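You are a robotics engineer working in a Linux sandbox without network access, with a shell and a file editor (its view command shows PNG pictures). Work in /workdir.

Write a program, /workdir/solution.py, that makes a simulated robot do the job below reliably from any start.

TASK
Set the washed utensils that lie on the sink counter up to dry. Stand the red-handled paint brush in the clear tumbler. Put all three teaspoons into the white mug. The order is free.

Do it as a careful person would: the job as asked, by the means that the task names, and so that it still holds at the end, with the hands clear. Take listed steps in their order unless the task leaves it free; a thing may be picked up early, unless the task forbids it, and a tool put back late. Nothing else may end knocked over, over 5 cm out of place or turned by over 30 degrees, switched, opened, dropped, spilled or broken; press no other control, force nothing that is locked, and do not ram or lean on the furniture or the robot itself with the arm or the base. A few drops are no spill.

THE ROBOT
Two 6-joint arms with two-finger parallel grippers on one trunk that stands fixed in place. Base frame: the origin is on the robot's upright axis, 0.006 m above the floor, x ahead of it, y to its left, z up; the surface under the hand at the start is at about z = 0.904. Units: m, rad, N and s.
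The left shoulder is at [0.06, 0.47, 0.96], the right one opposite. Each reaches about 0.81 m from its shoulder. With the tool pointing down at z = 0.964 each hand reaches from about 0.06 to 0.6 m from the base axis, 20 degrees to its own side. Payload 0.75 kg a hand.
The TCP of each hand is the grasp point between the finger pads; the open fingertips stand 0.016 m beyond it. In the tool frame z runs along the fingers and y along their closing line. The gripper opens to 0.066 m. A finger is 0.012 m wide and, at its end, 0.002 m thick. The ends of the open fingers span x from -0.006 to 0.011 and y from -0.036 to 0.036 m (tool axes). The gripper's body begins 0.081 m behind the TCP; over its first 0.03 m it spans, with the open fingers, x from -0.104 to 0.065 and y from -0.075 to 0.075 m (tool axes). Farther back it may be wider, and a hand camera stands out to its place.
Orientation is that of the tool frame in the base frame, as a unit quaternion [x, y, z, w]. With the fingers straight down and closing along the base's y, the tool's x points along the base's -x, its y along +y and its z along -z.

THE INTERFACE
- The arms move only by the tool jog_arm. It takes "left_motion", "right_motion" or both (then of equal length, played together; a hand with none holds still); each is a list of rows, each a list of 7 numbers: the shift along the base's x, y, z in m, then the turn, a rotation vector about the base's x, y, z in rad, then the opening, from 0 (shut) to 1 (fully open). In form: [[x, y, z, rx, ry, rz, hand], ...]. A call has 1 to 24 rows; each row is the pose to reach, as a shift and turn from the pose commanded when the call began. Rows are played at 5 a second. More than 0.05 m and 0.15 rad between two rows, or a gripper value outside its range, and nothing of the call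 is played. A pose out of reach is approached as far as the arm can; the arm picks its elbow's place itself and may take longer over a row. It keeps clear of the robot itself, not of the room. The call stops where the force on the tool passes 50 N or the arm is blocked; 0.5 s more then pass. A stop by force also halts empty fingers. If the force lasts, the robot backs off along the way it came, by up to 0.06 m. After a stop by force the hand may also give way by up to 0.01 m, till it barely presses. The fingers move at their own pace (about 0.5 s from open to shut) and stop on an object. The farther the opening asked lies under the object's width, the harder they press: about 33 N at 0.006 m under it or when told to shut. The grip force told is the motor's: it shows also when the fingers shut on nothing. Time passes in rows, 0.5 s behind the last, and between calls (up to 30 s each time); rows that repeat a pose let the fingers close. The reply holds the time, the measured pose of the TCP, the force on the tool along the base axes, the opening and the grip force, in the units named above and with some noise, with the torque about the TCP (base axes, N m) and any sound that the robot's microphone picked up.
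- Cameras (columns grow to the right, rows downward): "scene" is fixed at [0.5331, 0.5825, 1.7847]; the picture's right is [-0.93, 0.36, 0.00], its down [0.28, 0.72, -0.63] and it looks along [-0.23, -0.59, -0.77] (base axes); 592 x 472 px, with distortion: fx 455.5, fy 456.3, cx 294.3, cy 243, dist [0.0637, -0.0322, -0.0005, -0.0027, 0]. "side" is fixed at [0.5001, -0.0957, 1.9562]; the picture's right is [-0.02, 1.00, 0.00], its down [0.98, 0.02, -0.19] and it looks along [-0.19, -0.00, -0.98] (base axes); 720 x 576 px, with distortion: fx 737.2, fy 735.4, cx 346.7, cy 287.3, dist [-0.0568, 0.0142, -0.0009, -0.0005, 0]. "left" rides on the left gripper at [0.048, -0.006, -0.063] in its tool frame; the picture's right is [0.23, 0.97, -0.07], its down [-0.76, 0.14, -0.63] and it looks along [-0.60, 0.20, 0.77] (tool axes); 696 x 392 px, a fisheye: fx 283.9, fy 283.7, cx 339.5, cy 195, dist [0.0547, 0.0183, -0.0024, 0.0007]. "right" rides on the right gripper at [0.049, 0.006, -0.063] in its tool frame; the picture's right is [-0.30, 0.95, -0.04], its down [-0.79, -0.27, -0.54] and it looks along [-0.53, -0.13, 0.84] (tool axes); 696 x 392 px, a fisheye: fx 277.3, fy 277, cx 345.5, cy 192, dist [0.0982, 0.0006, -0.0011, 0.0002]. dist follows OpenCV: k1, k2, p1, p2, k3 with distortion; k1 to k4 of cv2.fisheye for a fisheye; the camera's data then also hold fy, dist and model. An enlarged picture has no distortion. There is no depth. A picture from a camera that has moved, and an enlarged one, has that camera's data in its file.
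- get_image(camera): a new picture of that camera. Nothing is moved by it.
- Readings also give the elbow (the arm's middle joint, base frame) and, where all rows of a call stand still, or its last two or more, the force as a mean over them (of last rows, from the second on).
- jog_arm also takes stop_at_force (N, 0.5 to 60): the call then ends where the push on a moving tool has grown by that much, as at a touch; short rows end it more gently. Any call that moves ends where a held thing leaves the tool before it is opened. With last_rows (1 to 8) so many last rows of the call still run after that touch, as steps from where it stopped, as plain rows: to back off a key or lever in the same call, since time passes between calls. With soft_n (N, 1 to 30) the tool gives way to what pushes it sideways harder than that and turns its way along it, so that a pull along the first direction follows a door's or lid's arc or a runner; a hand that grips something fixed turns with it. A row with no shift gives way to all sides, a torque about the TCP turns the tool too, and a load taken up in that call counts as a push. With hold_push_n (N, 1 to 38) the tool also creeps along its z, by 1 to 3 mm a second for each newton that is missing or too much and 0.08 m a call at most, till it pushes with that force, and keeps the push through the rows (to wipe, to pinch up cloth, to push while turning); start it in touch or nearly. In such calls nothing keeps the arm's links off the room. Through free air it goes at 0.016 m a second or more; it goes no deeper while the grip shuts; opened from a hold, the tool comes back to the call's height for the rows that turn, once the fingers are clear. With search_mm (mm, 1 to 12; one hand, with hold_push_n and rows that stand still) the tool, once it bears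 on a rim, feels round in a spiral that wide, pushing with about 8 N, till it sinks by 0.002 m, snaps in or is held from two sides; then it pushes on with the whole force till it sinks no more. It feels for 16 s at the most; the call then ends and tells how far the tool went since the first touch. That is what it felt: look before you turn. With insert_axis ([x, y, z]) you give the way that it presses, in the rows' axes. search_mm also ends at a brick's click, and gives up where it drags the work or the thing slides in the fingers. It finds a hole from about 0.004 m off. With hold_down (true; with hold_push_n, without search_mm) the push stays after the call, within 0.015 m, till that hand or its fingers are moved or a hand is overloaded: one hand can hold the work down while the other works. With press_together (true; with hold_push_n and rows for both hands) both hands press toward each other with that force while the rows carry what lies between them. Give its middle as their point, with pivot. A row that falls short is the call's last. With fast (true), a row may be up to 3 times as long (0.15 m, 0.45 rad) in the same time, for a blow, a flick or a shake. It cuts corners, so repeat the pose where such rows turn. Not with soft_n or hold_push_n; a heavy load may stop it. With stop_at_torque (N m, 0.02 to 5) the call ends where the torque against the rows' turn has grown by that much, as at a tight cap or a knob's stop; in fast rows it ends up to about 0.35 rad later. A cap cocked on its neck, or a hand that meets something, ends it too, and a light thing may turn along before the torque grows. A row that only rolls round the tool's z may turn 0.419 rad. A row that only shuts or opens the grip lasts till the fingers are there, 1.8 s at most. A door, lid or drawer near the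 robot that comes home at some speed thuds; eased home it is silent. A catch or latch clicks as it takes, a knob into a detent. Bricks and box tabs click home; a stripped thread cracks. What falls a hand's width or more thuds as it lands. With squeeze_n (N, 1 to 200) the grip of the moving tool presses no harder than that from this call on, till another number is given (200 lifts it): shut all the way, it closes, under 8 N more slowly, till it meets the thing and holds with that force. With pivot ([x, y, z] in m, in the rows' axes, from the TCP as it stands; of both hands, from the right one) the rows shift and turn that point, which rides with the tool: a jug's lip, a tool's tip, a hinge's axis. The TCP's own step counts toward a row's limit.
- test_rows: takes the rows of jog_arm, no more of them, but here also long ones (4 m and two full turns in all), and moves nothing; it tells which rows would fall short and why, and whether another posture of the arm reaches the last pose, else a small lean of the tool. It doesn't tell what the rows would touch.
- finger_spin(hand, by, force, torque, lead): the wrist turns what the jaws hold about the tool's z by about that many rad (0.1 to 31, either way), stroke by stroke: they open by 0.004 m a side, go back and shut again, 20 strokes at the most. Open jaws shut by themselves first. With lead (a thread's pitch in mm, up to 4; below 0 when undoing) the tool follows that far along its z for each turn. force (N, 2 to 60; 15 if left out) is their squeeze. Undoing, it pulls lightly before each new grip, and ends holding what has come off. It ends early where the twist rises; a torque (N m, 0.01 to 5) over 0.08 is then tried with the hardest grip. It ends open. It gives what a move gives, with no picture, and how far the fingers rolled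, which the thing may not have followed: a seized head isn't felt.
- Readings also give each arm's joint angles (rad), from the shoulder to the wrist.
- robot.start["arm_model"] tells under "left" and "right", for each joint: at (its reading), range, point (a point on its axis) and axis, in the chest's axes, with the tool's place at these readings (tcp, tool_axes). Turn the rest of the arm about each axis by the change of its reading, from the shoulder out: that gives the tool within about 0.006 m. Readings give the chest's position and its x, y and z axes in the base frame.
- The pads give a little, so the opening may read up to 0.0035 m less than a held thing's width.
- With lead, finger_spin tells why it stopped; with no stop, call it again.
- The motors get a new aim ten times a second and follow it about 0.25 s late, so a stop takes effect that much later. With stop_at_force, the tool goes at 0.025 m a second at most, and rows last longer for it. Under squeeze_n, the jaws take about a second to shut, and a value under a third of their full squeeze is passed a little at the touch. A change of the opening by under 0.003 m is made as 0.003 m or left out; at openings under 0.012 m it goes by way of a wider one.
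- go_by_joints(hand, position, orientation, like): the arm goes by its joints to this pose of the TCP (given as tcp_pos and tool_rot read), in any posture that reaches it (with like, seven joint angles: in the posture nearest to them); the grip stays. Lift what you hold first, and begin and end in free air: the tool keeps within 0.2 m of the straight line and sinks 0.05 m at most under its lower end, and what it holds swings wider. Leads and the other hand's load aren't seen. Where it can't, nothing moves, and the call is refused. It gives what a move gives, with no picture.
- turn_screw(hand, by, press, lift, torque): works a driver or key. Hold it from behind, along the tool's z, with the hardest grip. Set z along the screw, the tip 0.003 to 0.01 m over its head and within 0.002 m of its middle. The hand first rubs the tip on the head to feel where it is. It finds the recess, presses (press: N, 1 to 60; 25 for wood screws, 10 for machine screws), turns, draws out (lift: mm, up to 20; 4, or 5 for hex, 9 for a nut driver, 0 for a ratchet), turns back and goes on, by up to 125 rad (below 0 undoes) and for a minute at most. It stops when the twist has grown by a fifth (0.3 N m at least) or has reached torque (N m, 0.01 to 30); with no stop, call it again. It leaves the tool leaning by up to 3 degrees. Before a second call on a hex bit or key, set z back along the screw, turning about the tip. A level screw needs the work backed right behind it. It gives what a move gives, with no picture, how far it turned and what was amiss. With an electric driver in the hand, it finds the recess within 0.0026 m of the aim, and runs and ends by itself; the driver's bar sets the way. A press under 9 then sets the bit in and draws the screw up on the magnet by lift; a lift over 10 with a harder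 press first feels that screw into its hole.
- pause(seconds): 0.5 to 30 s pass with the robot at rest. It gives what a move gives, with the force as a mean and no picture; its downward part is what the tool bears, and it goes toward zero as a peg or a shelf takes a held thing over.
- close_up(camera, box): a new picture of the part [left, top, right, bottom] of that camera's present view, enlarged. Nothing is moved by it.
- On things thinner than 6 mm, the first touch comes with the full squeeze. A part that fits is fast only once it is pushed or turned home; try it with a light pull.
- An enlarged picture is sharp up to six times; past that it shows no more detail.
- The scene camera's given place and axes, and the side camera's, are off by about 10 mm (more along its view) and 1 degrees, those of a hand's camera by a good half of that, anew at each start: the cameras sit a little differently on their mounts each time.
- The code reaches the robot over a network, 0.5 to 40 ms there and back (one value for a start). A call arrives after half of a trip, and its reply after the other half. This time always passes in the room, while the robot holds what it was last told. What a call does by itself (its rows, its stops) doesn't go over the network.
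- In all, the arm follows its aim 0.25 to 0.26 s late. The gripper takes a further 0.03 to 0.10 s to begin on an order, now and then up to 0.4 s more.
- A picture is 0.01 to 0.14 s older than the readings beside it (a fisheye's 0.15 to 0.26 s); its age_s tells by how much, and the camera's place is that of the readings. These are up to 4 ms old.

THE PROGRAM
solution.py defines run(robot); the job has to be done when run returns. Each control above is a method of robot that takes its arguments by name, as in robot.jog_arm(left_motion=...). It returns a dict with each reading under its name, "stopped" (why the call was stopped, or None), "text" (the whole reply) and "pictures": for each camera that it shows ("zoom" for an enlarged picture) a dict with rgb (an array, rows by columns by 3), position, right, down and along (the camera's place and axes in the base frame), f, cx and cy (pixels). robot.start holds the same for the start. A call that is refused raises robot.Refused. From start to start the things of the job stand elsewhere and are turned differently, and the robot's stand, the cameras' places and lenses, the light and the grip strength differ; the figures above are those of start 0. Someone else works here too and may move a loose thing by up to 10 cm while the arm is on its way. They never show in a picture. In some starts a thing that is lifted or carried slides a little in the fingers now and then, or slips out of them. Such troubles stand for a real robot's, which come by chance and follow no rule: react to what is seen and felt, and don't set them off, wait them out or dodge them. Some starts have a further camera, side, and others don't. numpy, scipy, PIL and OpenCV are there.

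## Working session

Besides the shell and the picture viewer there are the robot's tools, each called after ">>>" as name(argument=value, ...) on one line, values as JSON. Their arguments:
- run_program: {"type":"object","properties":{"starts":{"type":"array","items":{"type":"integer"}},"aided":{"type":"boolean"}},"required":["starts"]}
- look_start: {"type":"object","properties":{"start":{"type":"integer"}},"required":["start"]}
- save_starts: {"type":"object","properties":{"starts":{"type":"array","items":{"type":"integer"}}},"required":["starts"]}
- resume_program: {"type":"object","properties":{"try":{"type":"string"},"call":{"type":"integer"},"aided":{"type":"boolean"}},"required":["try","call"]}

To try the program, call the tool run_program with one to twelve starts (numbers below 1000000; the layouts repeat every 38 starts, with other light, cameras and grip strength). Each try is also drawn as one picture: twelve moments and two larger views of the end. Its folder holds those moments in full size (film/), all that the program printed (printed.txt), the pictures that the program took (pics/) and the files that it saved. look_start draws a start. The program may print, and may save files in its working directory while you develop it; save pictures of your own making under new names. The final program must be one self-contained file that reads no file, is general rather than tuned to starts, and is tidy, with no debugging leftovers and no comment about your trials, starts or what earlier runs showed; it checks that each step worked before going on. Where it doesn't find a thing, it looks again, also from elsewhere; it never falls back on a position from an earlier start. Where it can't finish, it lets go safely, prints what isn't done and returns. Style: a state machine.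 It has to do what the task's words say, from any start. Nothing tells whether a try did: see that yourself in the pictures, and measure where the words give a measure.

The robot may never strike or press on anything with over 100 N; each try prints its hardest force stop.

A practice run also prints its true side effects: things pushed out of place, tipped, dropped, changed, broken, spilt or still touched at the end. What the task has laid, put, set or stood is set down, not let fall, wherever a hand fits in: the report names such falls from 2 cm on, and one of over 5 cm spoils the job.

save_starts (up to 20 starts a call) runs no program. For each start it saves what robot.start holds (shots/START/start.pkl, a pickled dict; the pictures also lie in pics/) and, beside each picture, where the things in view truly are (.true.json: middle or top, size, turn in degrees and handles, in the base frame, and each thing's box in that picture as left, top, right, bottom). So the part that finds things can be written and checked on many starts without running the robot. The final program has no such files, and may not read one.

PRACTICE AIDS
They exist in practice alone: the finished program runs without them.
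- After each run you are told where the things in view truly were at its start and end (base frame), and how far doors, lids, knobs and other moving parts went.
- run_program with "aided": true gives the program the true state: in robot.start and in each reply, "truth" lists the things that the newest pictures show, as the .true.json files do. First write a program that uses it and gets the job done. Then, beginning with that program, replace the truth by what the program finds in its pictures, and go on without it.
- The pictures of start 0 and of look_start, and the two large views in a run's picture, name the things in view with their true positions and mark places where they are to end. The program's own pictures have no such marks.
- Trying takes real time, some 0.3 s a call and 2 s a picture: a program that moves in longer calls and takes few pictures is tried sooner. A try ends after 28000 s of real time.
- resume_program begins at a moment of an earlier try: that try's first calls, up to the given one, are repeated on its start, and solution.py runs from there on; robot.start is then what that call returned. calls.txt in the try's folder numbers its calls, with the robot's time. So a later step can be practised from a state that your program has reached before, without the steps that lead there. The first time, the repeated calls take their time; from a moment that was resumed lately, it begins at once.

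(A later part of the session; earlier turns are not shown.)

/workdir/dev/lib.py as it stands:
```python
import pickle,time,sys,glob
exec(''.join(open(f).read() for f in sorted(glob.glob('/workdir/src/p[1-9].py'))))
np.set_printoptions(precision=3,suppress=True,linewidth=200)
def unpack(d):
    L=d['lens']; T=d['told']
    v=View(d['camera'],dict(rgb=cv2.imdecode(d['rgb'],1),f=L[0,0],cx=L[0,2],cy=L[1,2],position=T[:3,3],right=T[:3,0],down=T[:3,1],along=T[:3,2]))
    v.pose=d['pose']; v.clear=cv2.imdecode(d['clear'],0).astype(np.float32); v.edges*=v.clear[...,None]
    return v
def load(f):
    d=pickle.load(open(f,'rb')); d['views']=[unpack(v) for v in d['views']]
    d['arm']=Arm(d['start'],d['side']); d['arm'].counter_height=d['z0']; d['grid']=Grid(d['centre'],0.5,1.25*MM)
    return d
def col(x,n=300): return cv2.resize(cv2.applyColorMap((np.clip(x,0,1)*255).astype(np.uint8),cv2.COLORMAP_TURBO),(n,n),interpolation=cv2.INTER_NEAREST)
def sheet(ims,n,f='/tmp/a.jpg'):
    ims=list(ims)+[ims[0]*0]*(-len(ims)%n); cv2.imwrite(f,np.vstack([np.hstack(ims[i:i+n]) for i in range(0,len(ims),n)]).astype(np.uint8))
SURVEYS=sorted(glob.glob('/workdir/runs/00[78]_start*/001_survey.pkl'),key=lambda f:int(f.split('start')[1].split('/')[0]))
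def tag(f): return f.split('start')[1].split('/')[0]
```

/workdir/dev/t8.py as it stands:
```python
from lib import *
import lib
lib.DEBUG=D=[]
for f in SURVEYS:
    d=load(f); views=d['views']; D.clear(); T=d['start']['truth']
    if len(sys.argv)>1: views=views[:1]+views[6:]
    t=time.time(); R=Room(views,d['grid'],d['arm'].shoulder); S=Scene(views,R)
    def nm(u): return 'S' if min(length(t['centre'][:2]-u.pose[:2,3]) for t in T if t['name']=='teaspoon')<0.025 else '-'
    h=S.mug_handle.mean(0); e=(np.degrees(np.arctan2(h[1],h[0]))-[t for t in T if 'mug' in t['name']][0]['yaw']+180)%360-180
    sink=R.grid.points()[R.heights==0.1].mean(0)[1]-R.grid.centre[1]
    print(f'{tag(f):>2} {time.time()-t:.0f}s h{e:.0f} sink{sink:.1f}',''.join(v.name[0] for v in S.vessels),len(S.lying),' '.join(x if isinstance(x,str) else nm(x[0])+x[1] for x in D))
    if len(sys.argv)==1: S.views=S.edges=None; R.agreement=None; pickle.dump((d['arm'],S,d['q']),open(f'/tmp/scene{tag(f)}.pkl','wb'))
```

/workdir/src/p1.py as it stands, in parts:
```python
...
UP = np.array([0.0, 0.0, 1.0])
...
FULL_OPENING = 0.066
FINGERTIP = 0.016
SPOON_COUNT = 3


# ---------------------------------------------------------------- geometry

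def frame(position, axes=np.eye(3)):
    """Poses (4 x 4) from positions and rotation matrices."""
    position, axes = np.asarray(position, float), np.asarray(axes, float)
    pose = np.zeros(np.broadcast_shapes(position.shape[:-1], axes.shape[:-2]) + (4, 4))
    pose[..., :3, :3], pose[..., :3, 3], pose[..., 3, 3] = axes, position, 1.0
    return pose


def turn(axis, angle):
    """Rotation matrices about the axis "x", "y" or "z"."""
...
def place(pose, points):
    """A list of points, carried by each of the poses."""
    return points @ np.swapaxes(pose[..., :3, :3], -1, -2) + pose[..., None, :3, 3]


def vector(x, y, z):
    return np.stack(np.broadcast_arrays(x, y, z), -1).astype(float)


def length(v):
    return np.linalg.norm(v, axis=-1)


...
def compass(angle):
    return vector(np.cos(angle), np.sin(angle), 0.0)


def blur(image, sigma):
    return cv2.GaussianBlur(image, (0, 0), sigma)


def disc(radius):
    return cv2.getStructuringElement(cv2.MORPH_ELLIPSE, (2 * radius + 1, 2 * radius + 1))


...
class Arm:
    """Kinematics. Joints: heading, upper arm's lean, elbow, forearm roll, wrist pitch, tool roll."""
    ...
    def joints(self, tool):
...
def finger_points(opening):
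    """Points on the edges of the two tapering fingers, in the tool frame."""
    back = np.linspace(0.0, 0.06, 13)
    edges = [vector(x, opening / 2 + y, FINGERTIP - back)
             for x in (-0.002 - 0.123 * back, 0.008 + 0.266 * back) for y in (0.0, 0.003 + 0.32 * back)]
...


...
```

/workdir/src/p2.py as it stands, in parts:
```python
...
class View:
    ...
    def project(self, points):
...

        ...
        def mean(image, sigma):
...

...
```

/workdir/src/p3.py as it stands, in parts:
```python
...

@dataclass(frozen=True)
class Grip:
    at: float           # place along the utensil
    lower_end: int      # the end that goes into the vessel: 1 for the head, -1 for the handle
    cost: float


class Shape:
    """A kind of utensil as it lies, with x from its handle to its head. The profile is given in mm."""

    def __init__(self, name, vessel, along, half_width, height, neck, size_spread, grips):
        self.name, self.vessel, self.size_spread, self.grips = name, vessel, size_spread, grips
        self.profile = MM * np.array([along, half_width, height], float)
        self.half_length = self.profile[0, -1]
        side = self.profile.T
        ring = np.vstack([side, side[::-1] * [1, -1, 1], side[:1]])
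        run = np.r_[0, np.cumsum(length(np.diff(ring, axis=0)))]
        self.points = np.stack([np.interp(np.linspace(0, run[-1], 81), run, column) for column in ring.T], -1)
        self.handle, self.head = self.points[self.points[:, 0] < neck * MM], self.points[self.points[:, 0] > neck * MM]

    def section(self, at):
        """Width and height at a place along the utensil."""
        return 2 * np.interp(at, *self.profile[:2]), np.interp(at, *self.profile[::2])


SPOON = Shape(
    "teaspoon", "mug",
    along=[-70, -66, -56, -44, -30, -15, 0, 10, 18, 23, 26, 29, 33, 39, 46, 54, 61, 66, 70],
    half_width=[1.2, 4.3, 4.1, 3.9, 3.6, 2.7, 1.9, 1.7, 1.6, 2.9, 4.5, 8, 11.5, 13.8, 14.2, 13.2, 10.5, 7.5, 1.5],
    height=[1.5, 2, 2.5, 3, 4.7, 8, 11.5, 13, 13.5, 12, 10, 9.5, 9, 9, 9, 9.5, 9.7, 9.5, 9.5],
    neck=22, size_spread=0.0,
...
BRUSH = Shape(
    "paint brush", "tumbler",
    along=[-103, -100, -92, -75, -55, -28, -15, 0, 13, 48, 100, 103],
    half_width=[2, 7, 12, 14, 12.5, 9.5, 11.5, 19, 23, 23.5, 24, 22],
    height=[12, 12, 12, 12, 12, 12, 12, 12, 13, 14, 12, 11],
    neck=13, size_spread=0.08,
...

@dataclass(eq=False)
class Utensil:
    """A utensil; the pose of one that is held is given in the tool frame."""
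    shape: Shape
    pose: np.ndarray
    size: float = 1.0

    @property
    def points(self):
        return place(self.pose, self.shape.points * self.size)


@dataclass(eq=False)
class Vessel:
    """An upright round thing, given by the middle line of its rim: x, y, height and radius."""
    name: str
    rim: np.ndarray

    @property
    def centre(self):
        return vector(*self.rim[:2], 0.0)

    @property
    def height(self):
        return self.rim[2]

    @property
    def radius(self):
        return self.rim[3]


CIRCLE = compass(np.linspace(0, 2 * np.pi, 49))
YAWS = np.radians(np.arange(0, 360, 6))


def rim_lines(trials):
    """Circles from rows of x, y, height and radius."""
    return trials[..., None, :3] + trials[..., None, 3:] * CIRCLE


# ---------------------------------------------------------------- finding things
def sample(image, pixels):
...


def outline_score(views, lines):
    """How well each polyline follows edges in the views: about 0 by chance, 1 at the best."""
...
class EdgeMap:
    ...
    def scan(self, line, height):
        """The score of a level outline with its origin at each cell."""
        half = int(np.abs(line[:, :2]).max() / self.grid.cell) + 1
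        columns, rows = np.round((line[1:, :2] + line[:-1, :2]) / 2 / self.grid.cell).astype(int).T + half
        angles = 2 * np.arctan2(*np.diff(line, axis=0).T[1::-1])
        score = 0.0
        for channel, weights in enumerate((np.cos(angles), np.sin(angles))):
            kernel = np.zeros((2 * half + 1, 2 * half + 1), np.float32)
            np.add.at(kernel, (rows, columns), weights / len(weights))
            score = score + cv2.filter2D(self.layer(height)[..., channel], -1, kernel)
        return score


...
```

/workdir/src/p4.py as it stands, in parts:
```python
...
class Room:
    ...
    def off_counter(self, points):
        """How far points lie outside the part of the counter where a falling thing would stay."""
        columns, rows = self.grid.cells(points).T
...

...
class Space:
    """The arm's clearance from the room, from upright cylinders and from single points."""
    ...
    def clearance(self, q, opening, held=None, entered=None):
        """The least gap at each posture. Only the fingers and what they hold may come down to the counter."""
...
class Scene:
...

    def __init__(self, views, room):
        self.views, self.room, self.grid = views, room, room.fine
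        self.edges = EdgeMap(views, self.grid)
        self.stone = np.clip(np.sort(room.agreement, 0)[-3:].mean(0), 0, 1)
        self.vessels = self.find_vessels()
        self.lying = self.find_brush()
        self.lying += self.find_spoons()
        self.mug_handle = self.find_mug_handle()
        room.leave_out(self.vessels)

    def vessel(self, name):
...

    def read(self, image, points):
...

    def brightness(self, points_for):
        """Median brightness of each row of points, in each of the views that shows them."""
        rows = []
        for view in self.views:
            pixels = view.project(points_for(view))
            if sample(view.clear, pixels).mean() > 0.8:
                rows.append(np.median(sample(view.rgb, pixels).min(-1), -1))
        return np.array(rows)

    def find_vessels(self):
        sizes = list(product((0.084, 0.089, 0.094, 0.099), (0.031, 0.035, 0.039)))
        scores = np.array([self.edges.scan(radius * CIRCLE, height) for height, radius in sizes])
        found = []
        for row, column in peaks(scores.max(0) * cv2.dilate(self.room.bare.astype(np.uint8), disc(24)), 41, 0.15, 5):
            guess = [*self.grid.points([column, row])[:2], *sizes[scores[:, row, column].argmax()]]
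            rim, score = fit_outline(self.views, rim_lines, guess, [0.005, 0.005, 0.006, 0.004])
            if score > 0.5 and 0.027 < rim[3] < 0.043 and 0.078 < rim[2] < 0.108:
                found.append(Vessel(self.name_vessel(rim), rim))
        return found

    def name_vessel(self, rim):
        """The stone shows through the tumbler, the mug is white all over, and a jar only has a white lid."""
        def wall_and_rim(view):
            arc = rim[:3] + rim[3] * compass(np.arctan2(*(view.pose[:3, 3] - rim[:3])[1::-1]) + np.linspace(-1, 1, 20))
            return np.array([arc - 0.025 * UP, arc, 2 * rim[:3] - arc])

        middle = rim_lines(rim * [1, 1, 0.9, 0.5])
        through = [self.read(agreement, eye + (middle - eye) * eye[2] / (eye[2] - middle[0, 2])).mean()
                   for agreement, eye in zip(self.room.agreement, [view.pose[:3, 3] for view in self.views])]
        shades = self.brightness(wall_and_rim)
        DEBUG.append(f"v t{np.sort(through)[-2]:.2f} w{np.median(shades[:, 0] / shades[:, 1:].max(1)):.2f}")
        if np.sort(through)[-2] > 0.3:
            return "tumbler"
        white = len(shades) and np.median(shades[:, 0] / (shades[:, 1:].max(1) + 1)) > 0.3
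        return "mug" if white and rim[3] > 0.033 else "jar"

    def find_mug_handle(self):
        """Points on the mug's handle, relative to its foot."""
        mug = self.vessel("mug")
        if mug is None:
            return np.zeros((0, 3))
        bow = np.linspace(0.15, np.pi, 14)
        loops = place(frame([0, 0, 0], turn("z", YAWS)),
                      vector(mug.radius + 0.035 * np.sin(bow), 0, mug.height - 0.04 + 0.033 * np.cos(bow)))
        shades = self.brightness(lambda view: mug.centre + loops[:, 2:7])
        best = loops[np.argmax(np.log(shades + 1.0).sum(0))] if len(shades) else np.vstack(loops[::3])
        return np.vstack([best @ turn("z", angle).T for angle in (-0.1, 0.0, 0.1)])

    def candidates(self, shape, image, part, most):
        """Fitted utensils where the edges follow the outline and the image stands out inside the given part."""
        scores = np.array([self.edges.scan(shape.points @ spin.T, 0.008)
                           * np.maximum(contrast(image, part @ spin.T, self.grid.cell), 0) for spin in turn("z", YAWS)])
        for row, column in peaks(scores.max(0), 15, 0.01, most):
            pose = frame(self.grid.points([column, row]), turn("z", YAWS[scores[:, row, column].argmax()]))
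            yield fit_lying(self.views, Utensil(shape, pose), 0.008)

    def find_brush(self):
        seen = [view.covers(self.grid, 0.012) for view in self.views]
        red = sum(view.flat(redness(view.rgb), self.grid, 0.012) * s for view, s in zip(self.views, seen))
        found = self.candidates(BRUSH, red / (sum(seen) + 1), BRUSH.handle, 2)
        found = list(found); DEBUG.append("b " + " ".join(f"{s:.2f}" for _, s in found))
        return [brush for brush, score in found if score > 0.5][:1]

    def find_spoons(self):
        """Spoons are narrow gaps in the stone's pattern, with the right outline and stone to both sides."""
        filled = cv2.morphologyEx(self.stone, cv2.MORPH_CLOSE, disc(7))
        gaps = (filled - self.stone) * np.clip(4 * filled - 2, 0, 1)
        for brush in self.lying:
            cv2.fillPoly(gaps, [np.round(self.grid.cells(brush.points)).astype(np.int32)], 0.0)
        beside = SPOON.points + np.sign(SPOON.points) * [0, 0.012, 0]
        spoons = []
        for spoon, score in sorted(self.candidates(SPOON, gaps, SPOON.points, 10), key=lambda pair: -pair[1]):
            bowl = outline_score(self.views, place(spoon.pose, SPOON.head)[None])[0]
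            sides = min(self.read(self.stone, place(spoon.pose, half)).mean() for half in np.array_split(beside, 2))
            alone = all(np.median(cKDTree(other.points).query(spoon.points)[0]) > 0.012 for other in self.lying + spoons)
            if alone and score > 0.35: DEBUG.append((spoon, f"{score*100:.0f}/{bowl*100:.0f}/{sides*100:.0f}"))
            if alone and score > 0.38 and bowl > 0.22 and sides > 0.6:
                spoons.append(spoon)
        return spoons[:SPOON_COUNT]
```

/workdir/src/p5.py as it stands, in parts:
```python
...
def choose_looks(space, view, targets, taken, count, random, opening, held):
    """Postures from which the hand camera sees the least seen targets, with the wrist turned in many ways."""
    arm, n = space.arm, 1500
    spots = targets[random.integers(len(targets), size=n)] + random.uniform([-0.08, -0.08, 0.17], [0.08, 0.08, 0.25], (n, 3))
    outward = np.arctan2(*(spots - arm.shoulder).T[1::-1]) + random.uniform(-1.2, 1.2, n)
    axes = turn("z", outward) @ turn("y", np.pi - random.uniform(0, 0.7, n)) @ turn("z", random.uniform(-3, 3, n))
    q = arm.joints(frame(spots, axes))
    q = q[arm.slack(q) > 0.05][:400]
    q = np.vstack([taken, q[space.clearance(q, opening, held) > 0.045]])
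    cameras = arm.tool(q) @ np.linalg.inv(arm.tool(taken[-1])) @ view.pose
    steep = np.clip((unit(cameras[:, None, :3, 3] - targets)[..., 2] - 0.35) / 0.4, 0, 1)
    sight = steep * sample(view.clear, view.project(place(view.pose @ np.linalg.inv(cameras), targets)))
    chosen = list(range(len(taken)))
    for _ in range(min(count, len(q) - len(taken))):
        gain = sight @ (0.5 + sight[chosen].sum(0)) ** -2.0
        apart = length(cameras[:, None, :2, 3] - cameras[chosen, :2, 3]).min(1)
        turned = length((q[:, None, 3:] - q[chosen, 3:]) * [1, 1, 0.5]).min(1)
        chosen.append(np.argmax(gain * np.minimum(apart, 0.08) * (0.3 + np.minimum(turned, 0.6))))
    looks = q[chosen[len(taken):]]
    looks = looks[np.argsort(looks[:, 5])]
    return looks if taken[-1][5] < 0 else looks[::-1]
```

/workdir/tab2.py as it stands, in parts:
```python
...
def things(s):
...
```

View /tmp/a.jpg

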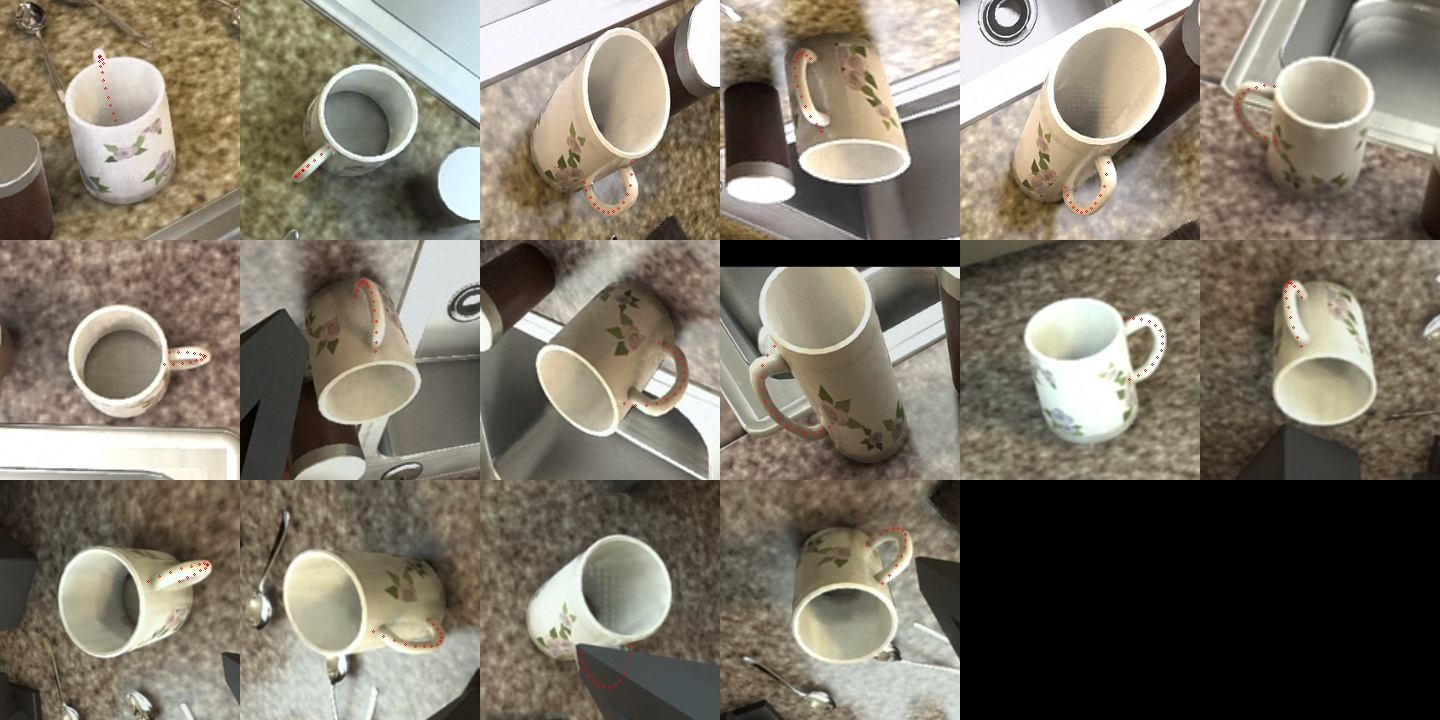

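```bash
cd /workdir/src && python3 - <<'EOF'
s=open('p4.py').read()
s=s[:s.index("    def brightness(self")]+s[s.index("    def find_vessels"):]
s=s[:s.index("    def name_vessel")]+'''    def name_vessel(self, rim):
        """The stone shows through the tumbler; the taller mug is white all over; a jar only has a white lid."""
        middle, through, wall = rim_lines(rim * [1, 1, 0.9, 0.5]), [], []
        for view, agreement in zip(self.views, self.room.agreement):
            eye = view.pose[:3, 3]
            through.append(self.read(agreement, eye + (middle - eye) * eye[2] / (eye[2] - middle[0, 2])).mean())
            near = rim[:3] + rim[3] * compass(bearing(eye - rim[:3]) + np.linspace(-1, 1, 20))
            pixels = view.project(np.array([near - 0.025 * UP, near, 2 * rim[:3] - near]))
            if sample(view.clear, pixels).mean() > 0.8:
                shades = np.median(sample(view.rgb, pixels)[..., 1], -1)
                wall.append(shades[0] / (shades[1:].max() + 1))
        if np.mean(sorted(through)[-2:]) - 0.32 > 20 * (rim[2] - 0.092) and max(through) > 0.25:
            return "tumbler"
        return "mug" if wall and np.median(wall) > 0.3 and rim[3] > 0.034 else "jar"

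    def find_mug_handle(self):
        """Points on the mug's handle, relative to the mug's foot."""
        mug = self.vessel("mug")
        if mug is None:
            return np.zeros((0, 3))
        bow = np.linspace(0.15, np.pi, 14)
        sides = [vector(mug.radius + span * np.sin(bow), y, mug.height - 0.04 + span * np.cos(bow))
                 for span, y in ((0.031, 0), (0.038, 0), (0.035, 0.005), (0.035, -0.005))]
        loops = np.array([place(frame([0, 0, 0], turn("z", YAWS)), side) for side in sides])
        return np.vstack(loops[:, np.argmax(sum(outline_score(self.views, mug.centre + loop[:, :10]) for loop in loops))])

'''+s[s.index("    def candidates"):]
s=s.replace('''        found = list(found); DEBUG.append("b " + " ".join(f"{s:.2f}" for _, s in found))\n''','')
s=s[:s.index("        spoons = []\n")]+'''        rated, spoons = [], []
        for spoon, score in self.candidates(SPOON, gaps, SPOON.points, 12):
            bowl = outline_score(self.views, place(spoon.pose, SPOON.head)[None])[0]
            sides = min(self.read(self.stone, place(spoon.pose, half)).mean() for half in np.array_split(beside, 2))
            if bowl > 0.22 and sides > 0.45:
                rated.append((score + bowl + sides / 2, spoon))
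        for rating, spoon in sorted(rated, key=lambda pair: -pair[0]):
            apart = [np.median(cKDTree(other.points).query(spoon.points)[0]) for other in self.lying + spoons]
            if min(apart, default=1) > 0.012 and rating > (1.02 if len(spoons) < expected else 1.2):
                spoons.append(spoon)
        return spoons[:SPOON_COUNT]
'''
s=s.replace("def find_spoons(self):","def find_spoons(self, expected):").replace("self.find_spoons()","self.find_spoons(spoons_expected)").replace("def __init__(self, views, room):","def __init__(self, views, room, spoons_expected):")
open('p4.py','w').write(s)

s=open('p1.py').read()
s=s.replace('''def blur(''','''def bearing(v):
    return np.arctan2(v[..., 1], v[..., 0])


def blur(''')
open('p1.py','w').write(s)

s=open('p3.py').read()
s=s.replace("2 * np.arctan2(*np.diff(line, axis=0).T[1::-1])","2 * bearing(np.diff(line, axis=0))")
s=s.replace("def __init__(self, name, vessel, along, half_width, height, neck, size_spread, grips):\n        self.name, self.vessel, self.size_spread, self.grips = name, vessel, size_spread, grips",
"def __init__(self, name, goal, along, half_width, height, neck, size_spread, grips):\n        self.name, self.goal, self.size_spread, self.grips = name, goal, size_spread, grips")
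s=s.replace('''class Shape:''','''@dataclass(frozen=True)
class Goal:
    vessel: str
    floor: float        # height of the vessel's inner bottom
    stances: tuple      # lean, distance of the lower end from the axis against that lean, and cost


class Shape:''')
s=s.replace('''"teaspoon", "mug",''','''"teaspoon", Goal("mug", 0.007, ((0.45, 0.02, 0.0), (0.3, 0.018, 0.3), (0.12, 0.016, 1.0), (-0.1, 0.012, 2.0))),''')
s=s.replace('''"paint brush", "tumbler",''','''"paint brush", Goal("tumbler", 0.014, ((0.2, -0.009, 0.0),)),''')
s=s.replace('''        return place(self.pose, self.shape.points * self.size)
''','''        return place(self.pose, self.shape.points * self.size)

    def end(self, way):
        """The tip of the head (1) or of the handle (-1), in the utensil's own frame."""
        at = way * self.shape.half_length
        return vector(at, 0, min(self.shape.section(at)[1], 0.008)) * self.size
''')
open('p3.py','w').write(s)

s=open('p5.py').read()
s=s.replace("np.arctan2(*(spots - arm.shoulder).T[1::-1])","bearing(spots - arm.shoulder)")
s+='''

@dataclass(eq=False)
class Grasp:
    tool: np.ndarray    # in the utensil's frame
    grip: Grip
    width: float
    cost: float

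    @property
    def opening(self):
        return min(self.width + 0.02, FULL_OPENING)


def backed_off(tool, distance):
    return tool @ frame([0, 0, -distance])


def grasp_options(utensil):
    """Grasps across the utensil with the fingertips down on the counter, leaning along it and sideways."""
    options = []
    for grip, pitch, roll, flip in product(utensil.shape.grips, np.radians(range(-10, 41, 10)),
                                           np.radians(range(-32, 33, 8)), (0, np.pi)):
        width, height = np.multiply(utensil.shape.section(grip.at), utensil.size)
        axes = turn("x", roll) @ turn("y", -pitch * grip.lower_end) @ turn("z", flip) @ turn("y", np.pi)
        tool = frame([grip.at * utensil.size, 0, 0.8 * height], axes) @ frame([-0.003, 0, 0])
        tool = backed_off(tool, place(tool, np.vstack(finger_points(width)))[:, 2].min() / axes[2, 2])
        edges = vector(grip.at * utensil.size, [-width / 2, width / 2], height)
        bite = FINGERTIP - place(np.linalg.inv(tool), edges)[:, 2].max()
        out_of_sight = axes[0, 0] * grip.lower_end < 0
        if bite > 0.0025:
            cost = grip.cost + (roll / 0.25) ** 2 + ((pitch - 0.3) / 0.4) ** 2 + 0.006 / bite + 3 * out_of_sight
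            options.append(Grasp(tool, grip, width, cost))
    return options


def crowding(gap):
    """The cost of having little room."""
    return (np.maximum(0.014 - gap, 0) / 0.005) ** 2


def workable(space, utensil, grasps):
    """The grasps that the arm can reach without touching anything else."""
    kept = []
    for grasp in grasps:
        q = space.arm.joints(np.array([backed_off(utensil.pose @ grasp.tool, d) for d in (0, HOVER / 2, HOVER)]))
        if space.arm.slack(q).min() > 0:
            gap = space.clearance(q, grasp.opening).min()
            if gap > 0.002:
                kept.append(replace(grasp, cost=grasp.cost + crowding(gap)))
    return kept


def stances(utensil, lower_end, vessel, rise):
    """Ways into the vessel: the utensil's poses from over the rim down to the bottom, and their costs."""
    goal = utensil.shape.goal
    options = [(way, spin, *stance) for way, spin, stance
               in product(YAWS[::2], np.radians(range(-45, 46, 15)), goal.stances)]
    way, spin, lean, offset, cost = np.transpose(options)
    upright = turn("z", np.pi) @ turn("y", np.pi / 2) @ turn("z", np.pi * (lower_end < 0))
    axes = turn("z", way) @ turn("y", lean) @ turn("z", spin) @ upright
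    bottom = (goal.floor + rise) * UP - offset[:, None] * compass(way)
    tips = vessel.centre + np.linspace((vessel.height + 0.02) * UP, bottom, 5, axis=1)
    return frame(tips, axes[:, None]) @ frame(-utensil.end(lower_end)), cost + (spin / 0.5) ** 2


def plan_insertion(space, utensil, grasps, vessel, rise):
    """The best pair of a grasp and a way into the vessel, as (cost, grasp, poses); None if there is none."""
    ways = {end: stances(utensil, end, vessel, rise) for end in (1, -1)}
    pairs = []
    for grasp in grasps:
        poses, costs = ways[grasp.grip.lower_end]
        q = space.arm.joints(poses @ grasp.tool)
        slack = space.arm.slack(q).min(1)
        costs = grasp.cost + costs + 0.2 * q[:, -1, 3] ** 2 + 5 * np.maximum(0.15 - slack, 0)
        smooth = np.abs(np.diff(q, axis=1)).max((1, 2)) < 0.3
        pairs += [(costs[i], grasp, poses[i], q[i]) for i in np.flatnonzero((slack > 0) & smooth)]
    best, least = None, np.inf
    for cost, grasp, poses, q in sorted(pairs, key=lambda pair: pair[0])[:4000]:
        if cost >= least:
            break
        for postures in (q[-1:], q):
            gap = space.clearance(postures, grasp.width + RELEASE_GAP, entered=vessel).min()
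            if gap < 0.002 or cost + crowding(gap) >= least:
                break
        else:
            least = cost + crowding(gap)
            best = least, grasp, poses
    return best


def plan_set_down(space, held, grasp, here):
    """A tool pose that lays the held utensil on bare counter within easy reach; None if there is none."""
    room, arm = space.room, space.arm
    spots = room.fine.points()[::12, ::12][cv2.erode(room.bare.astype(np.uint8), disc(10))[::12, ::12] > 0]
    poses = frame(spots[:, None], turn("z", YAWS[::5])).reshape(-1, 4, 4)
    q = arm.joints(poses @ grasp.tool)
    costs = (np.abs(length(poses[:, :3, 3] - arm.shoulder) - 0.45) + 3 * room.off_counter(poses[:, :3, 3])
             + 0.04 * length(q - here) - np.minimum(space.distance(place(poses, held.shape.points[::4])).min(1), 0.05) * 6)
    for i in [i for i in np.argsort(costs) if arm.slack(q[i]) > 0.05][:300]:
        if space.clearance(q[i], grasp.opening, held) > 0.012:
            return arm.tool(q[i])
    return None
'''
open('p5.py','w').write(s)
s=open('p1.py').read()
s=s.replace("SPOON_COUNT = 3\n","SPOON_COUNT = 3\nHOVER = 0.06            # distance of the last look before a grasp\nRELEASE_GAP = 0.014     # how much wider than the utensil the fingers open to let go\n")
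open('p1.py','w').write(s)
EOF
cd ../dev && sed -i 's/Scene(views,R)/Scene(views,R,3)/' t8.py && cat > t10.py <<'EOF'
from lib import *
import os; os.chdir('/workdir'); sys.path.insert(0,'.')
from tab2 import things
class Empty:
    def distance(self,p): return np.ones(p.shape[:-1])
def desc(p):
    if p is None: return '   --   '
    c,g,poses=p; z=g.tool[:3,2]; up=-poses[-1][:3,0]*g.grip.lower_end
    return f"{c:.1f}({g.grip.at*1e3:.0f},{np.degrees(np.arcsin(z[0]*g.grip.lower_end)):.0f},{np.degrees(np.arctan2(z[1],-z[2])):.0f}{'h' if g.tool[0,0]*g.grip.lower_end<0 else ''},l{np.degrees(np.arccos(up[2])):.0f})"
if __name__=='__main__':
 for s in range(38):
    d=pickle.load(open(f'shots/{s}/start.pkl','rb')); T=[t for t in things(s) if any(n in t['name'] for n in ('teaspoon','mug','paint brush','tumbler'))]
    arm=Arm(d,'left' if s==3 else 'right'); arm.counter_height=T[0]['foot_top_z'][0]
    U=[Utensil(SPOON if 'spoon' in t['name'] else BRUSH,frame([*t['centre'][:2],0],turn('z',np.radians(t['yaw'])))) for t in T[:4]]
    m,tu=T[4:]; V={'mug':Vessel('mug',np.r_[m['centre'][:2]-0.018*compass(np.radians(m['yaw']))[:2],0.095,0.038]),'tumbler':Vessel('tumbler',np.r_[tu['centre'][:2],0.088,0.037])}
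    room=Empty()
    if os.path.exists(f'/tmp/scene{s}.pkl'):
        arm,S,q=pickle.load(open(f'/tmp/scene{s}.pkl','rb')); room=S.room; U=S.lying; V={v.name:v for v in S.vessels}
    o=f'{s:2d}'; t0=time.time()
    for u in U:
        sp=Space(arm,room,list(V.values()),[x.points for x in U if x is not u])
        W=workable(sp,u,grasp_options(u)); o+=f' {len(W)}:'+desc(plan_insertion(sp,u,W,V[u.shape.goal.vessel],0.005))
    if s in(0,1,3,4,7,8,9,12,17,19,21,22,23,24,30,35,36) or '--' in o: print(o,f'{time.time()-t0:.0f}s')
EOF
(python3 t8.py few > /tmp/o2 2>&1 &) ; python3 t8.py | tr '\n' ';'; sleep 2; grep -v -i warn /tmp/o2 | grep sink| tr '\n' ';'; echo; python3 t10.py
```

```text
 1 6s h4 sink0.4 jmt 4 ; 3 5s h1 sink0.3 mjt 4 ; 7 6s h4 sink0.4 mjt 4 ; 8 5s h2 sink0.4 mjt 4 ;12 5s h-1 sink0.4 mjt 4 ;16 5s h-2 sink0.4 mjt 4 ;19 5s h-6 sink0.4 jmt 4 ;21 5s h1 sink0.4 mjt 4 ;22 6s h3 sink0.4 jmt 4 ;23 5s h-0 sink0.4 jmt 4 ;26 5s h2 sink0.4 jmt 4 ;36 5s h-3 sink0.4 jmt 4 ; 1 5s h4 sink0.4 mjt 4 ; 3 5s h115 sink0.3 mjt 4 ; 7 5s h-2 sink0.4 mjt 4 ; 8 5s h-4 sink0.4 mjt 4 ;12 5s h-1 sink0.4 mjt 4 ;16 5s hnan sink0.4 jt 4 ;19 5s h-6 sink0.4 jmt 4 ;21 5s h1 sink0.4 mjt 4 ;22 5s h3 sink0.4 jmt 4 ;23 5s h0 sink0.4 jmt 4 ;26 5s h2 sink0.4 jmt 4 ;36 5s h-3 sink0.4 jmt 4 ;
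 0 18:5.3(28,-10,0h,l11) 154:1.7(-22,20,0,l17) 132:5.2(-22,10,0h,l17) 100:6.2(-22,10,8h,l17) 4s
 1 50:1.5(28,20,-8,l11) 40:   --    32:   --    0:   --    2s
 3 105:0.7(28,20,0,l11) 102:2.1(-22,30,0,l17) 175:3.8(-22,20,-8,l17) 111:5.2(12,30,16,l26) 5s
 4 75:0.7(28,20,0,l11) 64:7.6(-22,10,16h,l17) 42:10.9(-22,0,16h,l17) 67:4.9(-22,20,-8,l7) 3s
 7 0:   --    171:6.0(-22,20,-8,l7) 82:7.8(-22,10,8,l7) 39:13.6(-22,0,24h,l17) 4s
 8 65:0.6(28,20,0,l11) 89:4.9(-22,20,0h,l17) 62:4.4(12,20,0,l26) 17:11.4(12,20,-32,l26) 5s
 9 80:4.6(28,20,8,l11) 97:6.2(-22,10,8h,l17) 50:9.9(12,20,-8h,l17) 25:11.7(12,20,24h,l17) 4s
12 105:0.8(28,10,0,l11) 134:3.2(12,30,0,l26) 46:5.5(-22,20,0h,l17) 83:6.8(12,20,0h,l26) 4s
17 65:4.9(28,-0,8,l11) 100:3.0(12,30,0,l26) 82:3.0(12,30,0,l26) 54:3.2(12,40,0,l26) 1s
19 58:0.7(28,20,0,l11) 70:14.5(12,20,24h,l17) 51:14.1(-22,0,24h,l26) 32:   --    7s
21 100:0.5(28,20,0,l11) 89:2.8(-22,30,0,l17) 69:5.9(12,20,0h,l26) 31:5.8(-22,20,-8h,l17) 3s
22 12:0.8(28,10,0,l11) 115:3.2(12,30,0,l26) 53:4.3(12,30,8,l26) 207:2.0(-22,20,0,l17) 2s
23 55:1.1(28,10,0,l11) 69:6.1(12,20,0h,l26) 25:5.6(12,30,0h,l26) 17:13.1(-22,0,24h,l26) 5s
24 77:1.5(28,10,0,l11) 83:1.9(-22,20,0,l17) 48:5.4(12,30,0h,l26) 42:3.8(-22,30,-8,l17) 1s
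30 56:1.7(28,10,-8,l11) 94:7.7(-22,20,8,l7) 92:9.8(-22,10,16,l7) 43:14.1(-22,0,24h,l17) 3s
35 5:13.1(-28,10,-16h,l11) 161:2.8(-22,20,8,l17) 166:1.7(-22,20,0,l17) 48:8.3(12,20,-16h,l26) 3s
36 61:2.6(28,-0,-8,l11) 98:3.0(12,30,0,l26) 204:1.8(-22,20,0,l17) 83:2.9(-22,20,-8,l17) 2s
```

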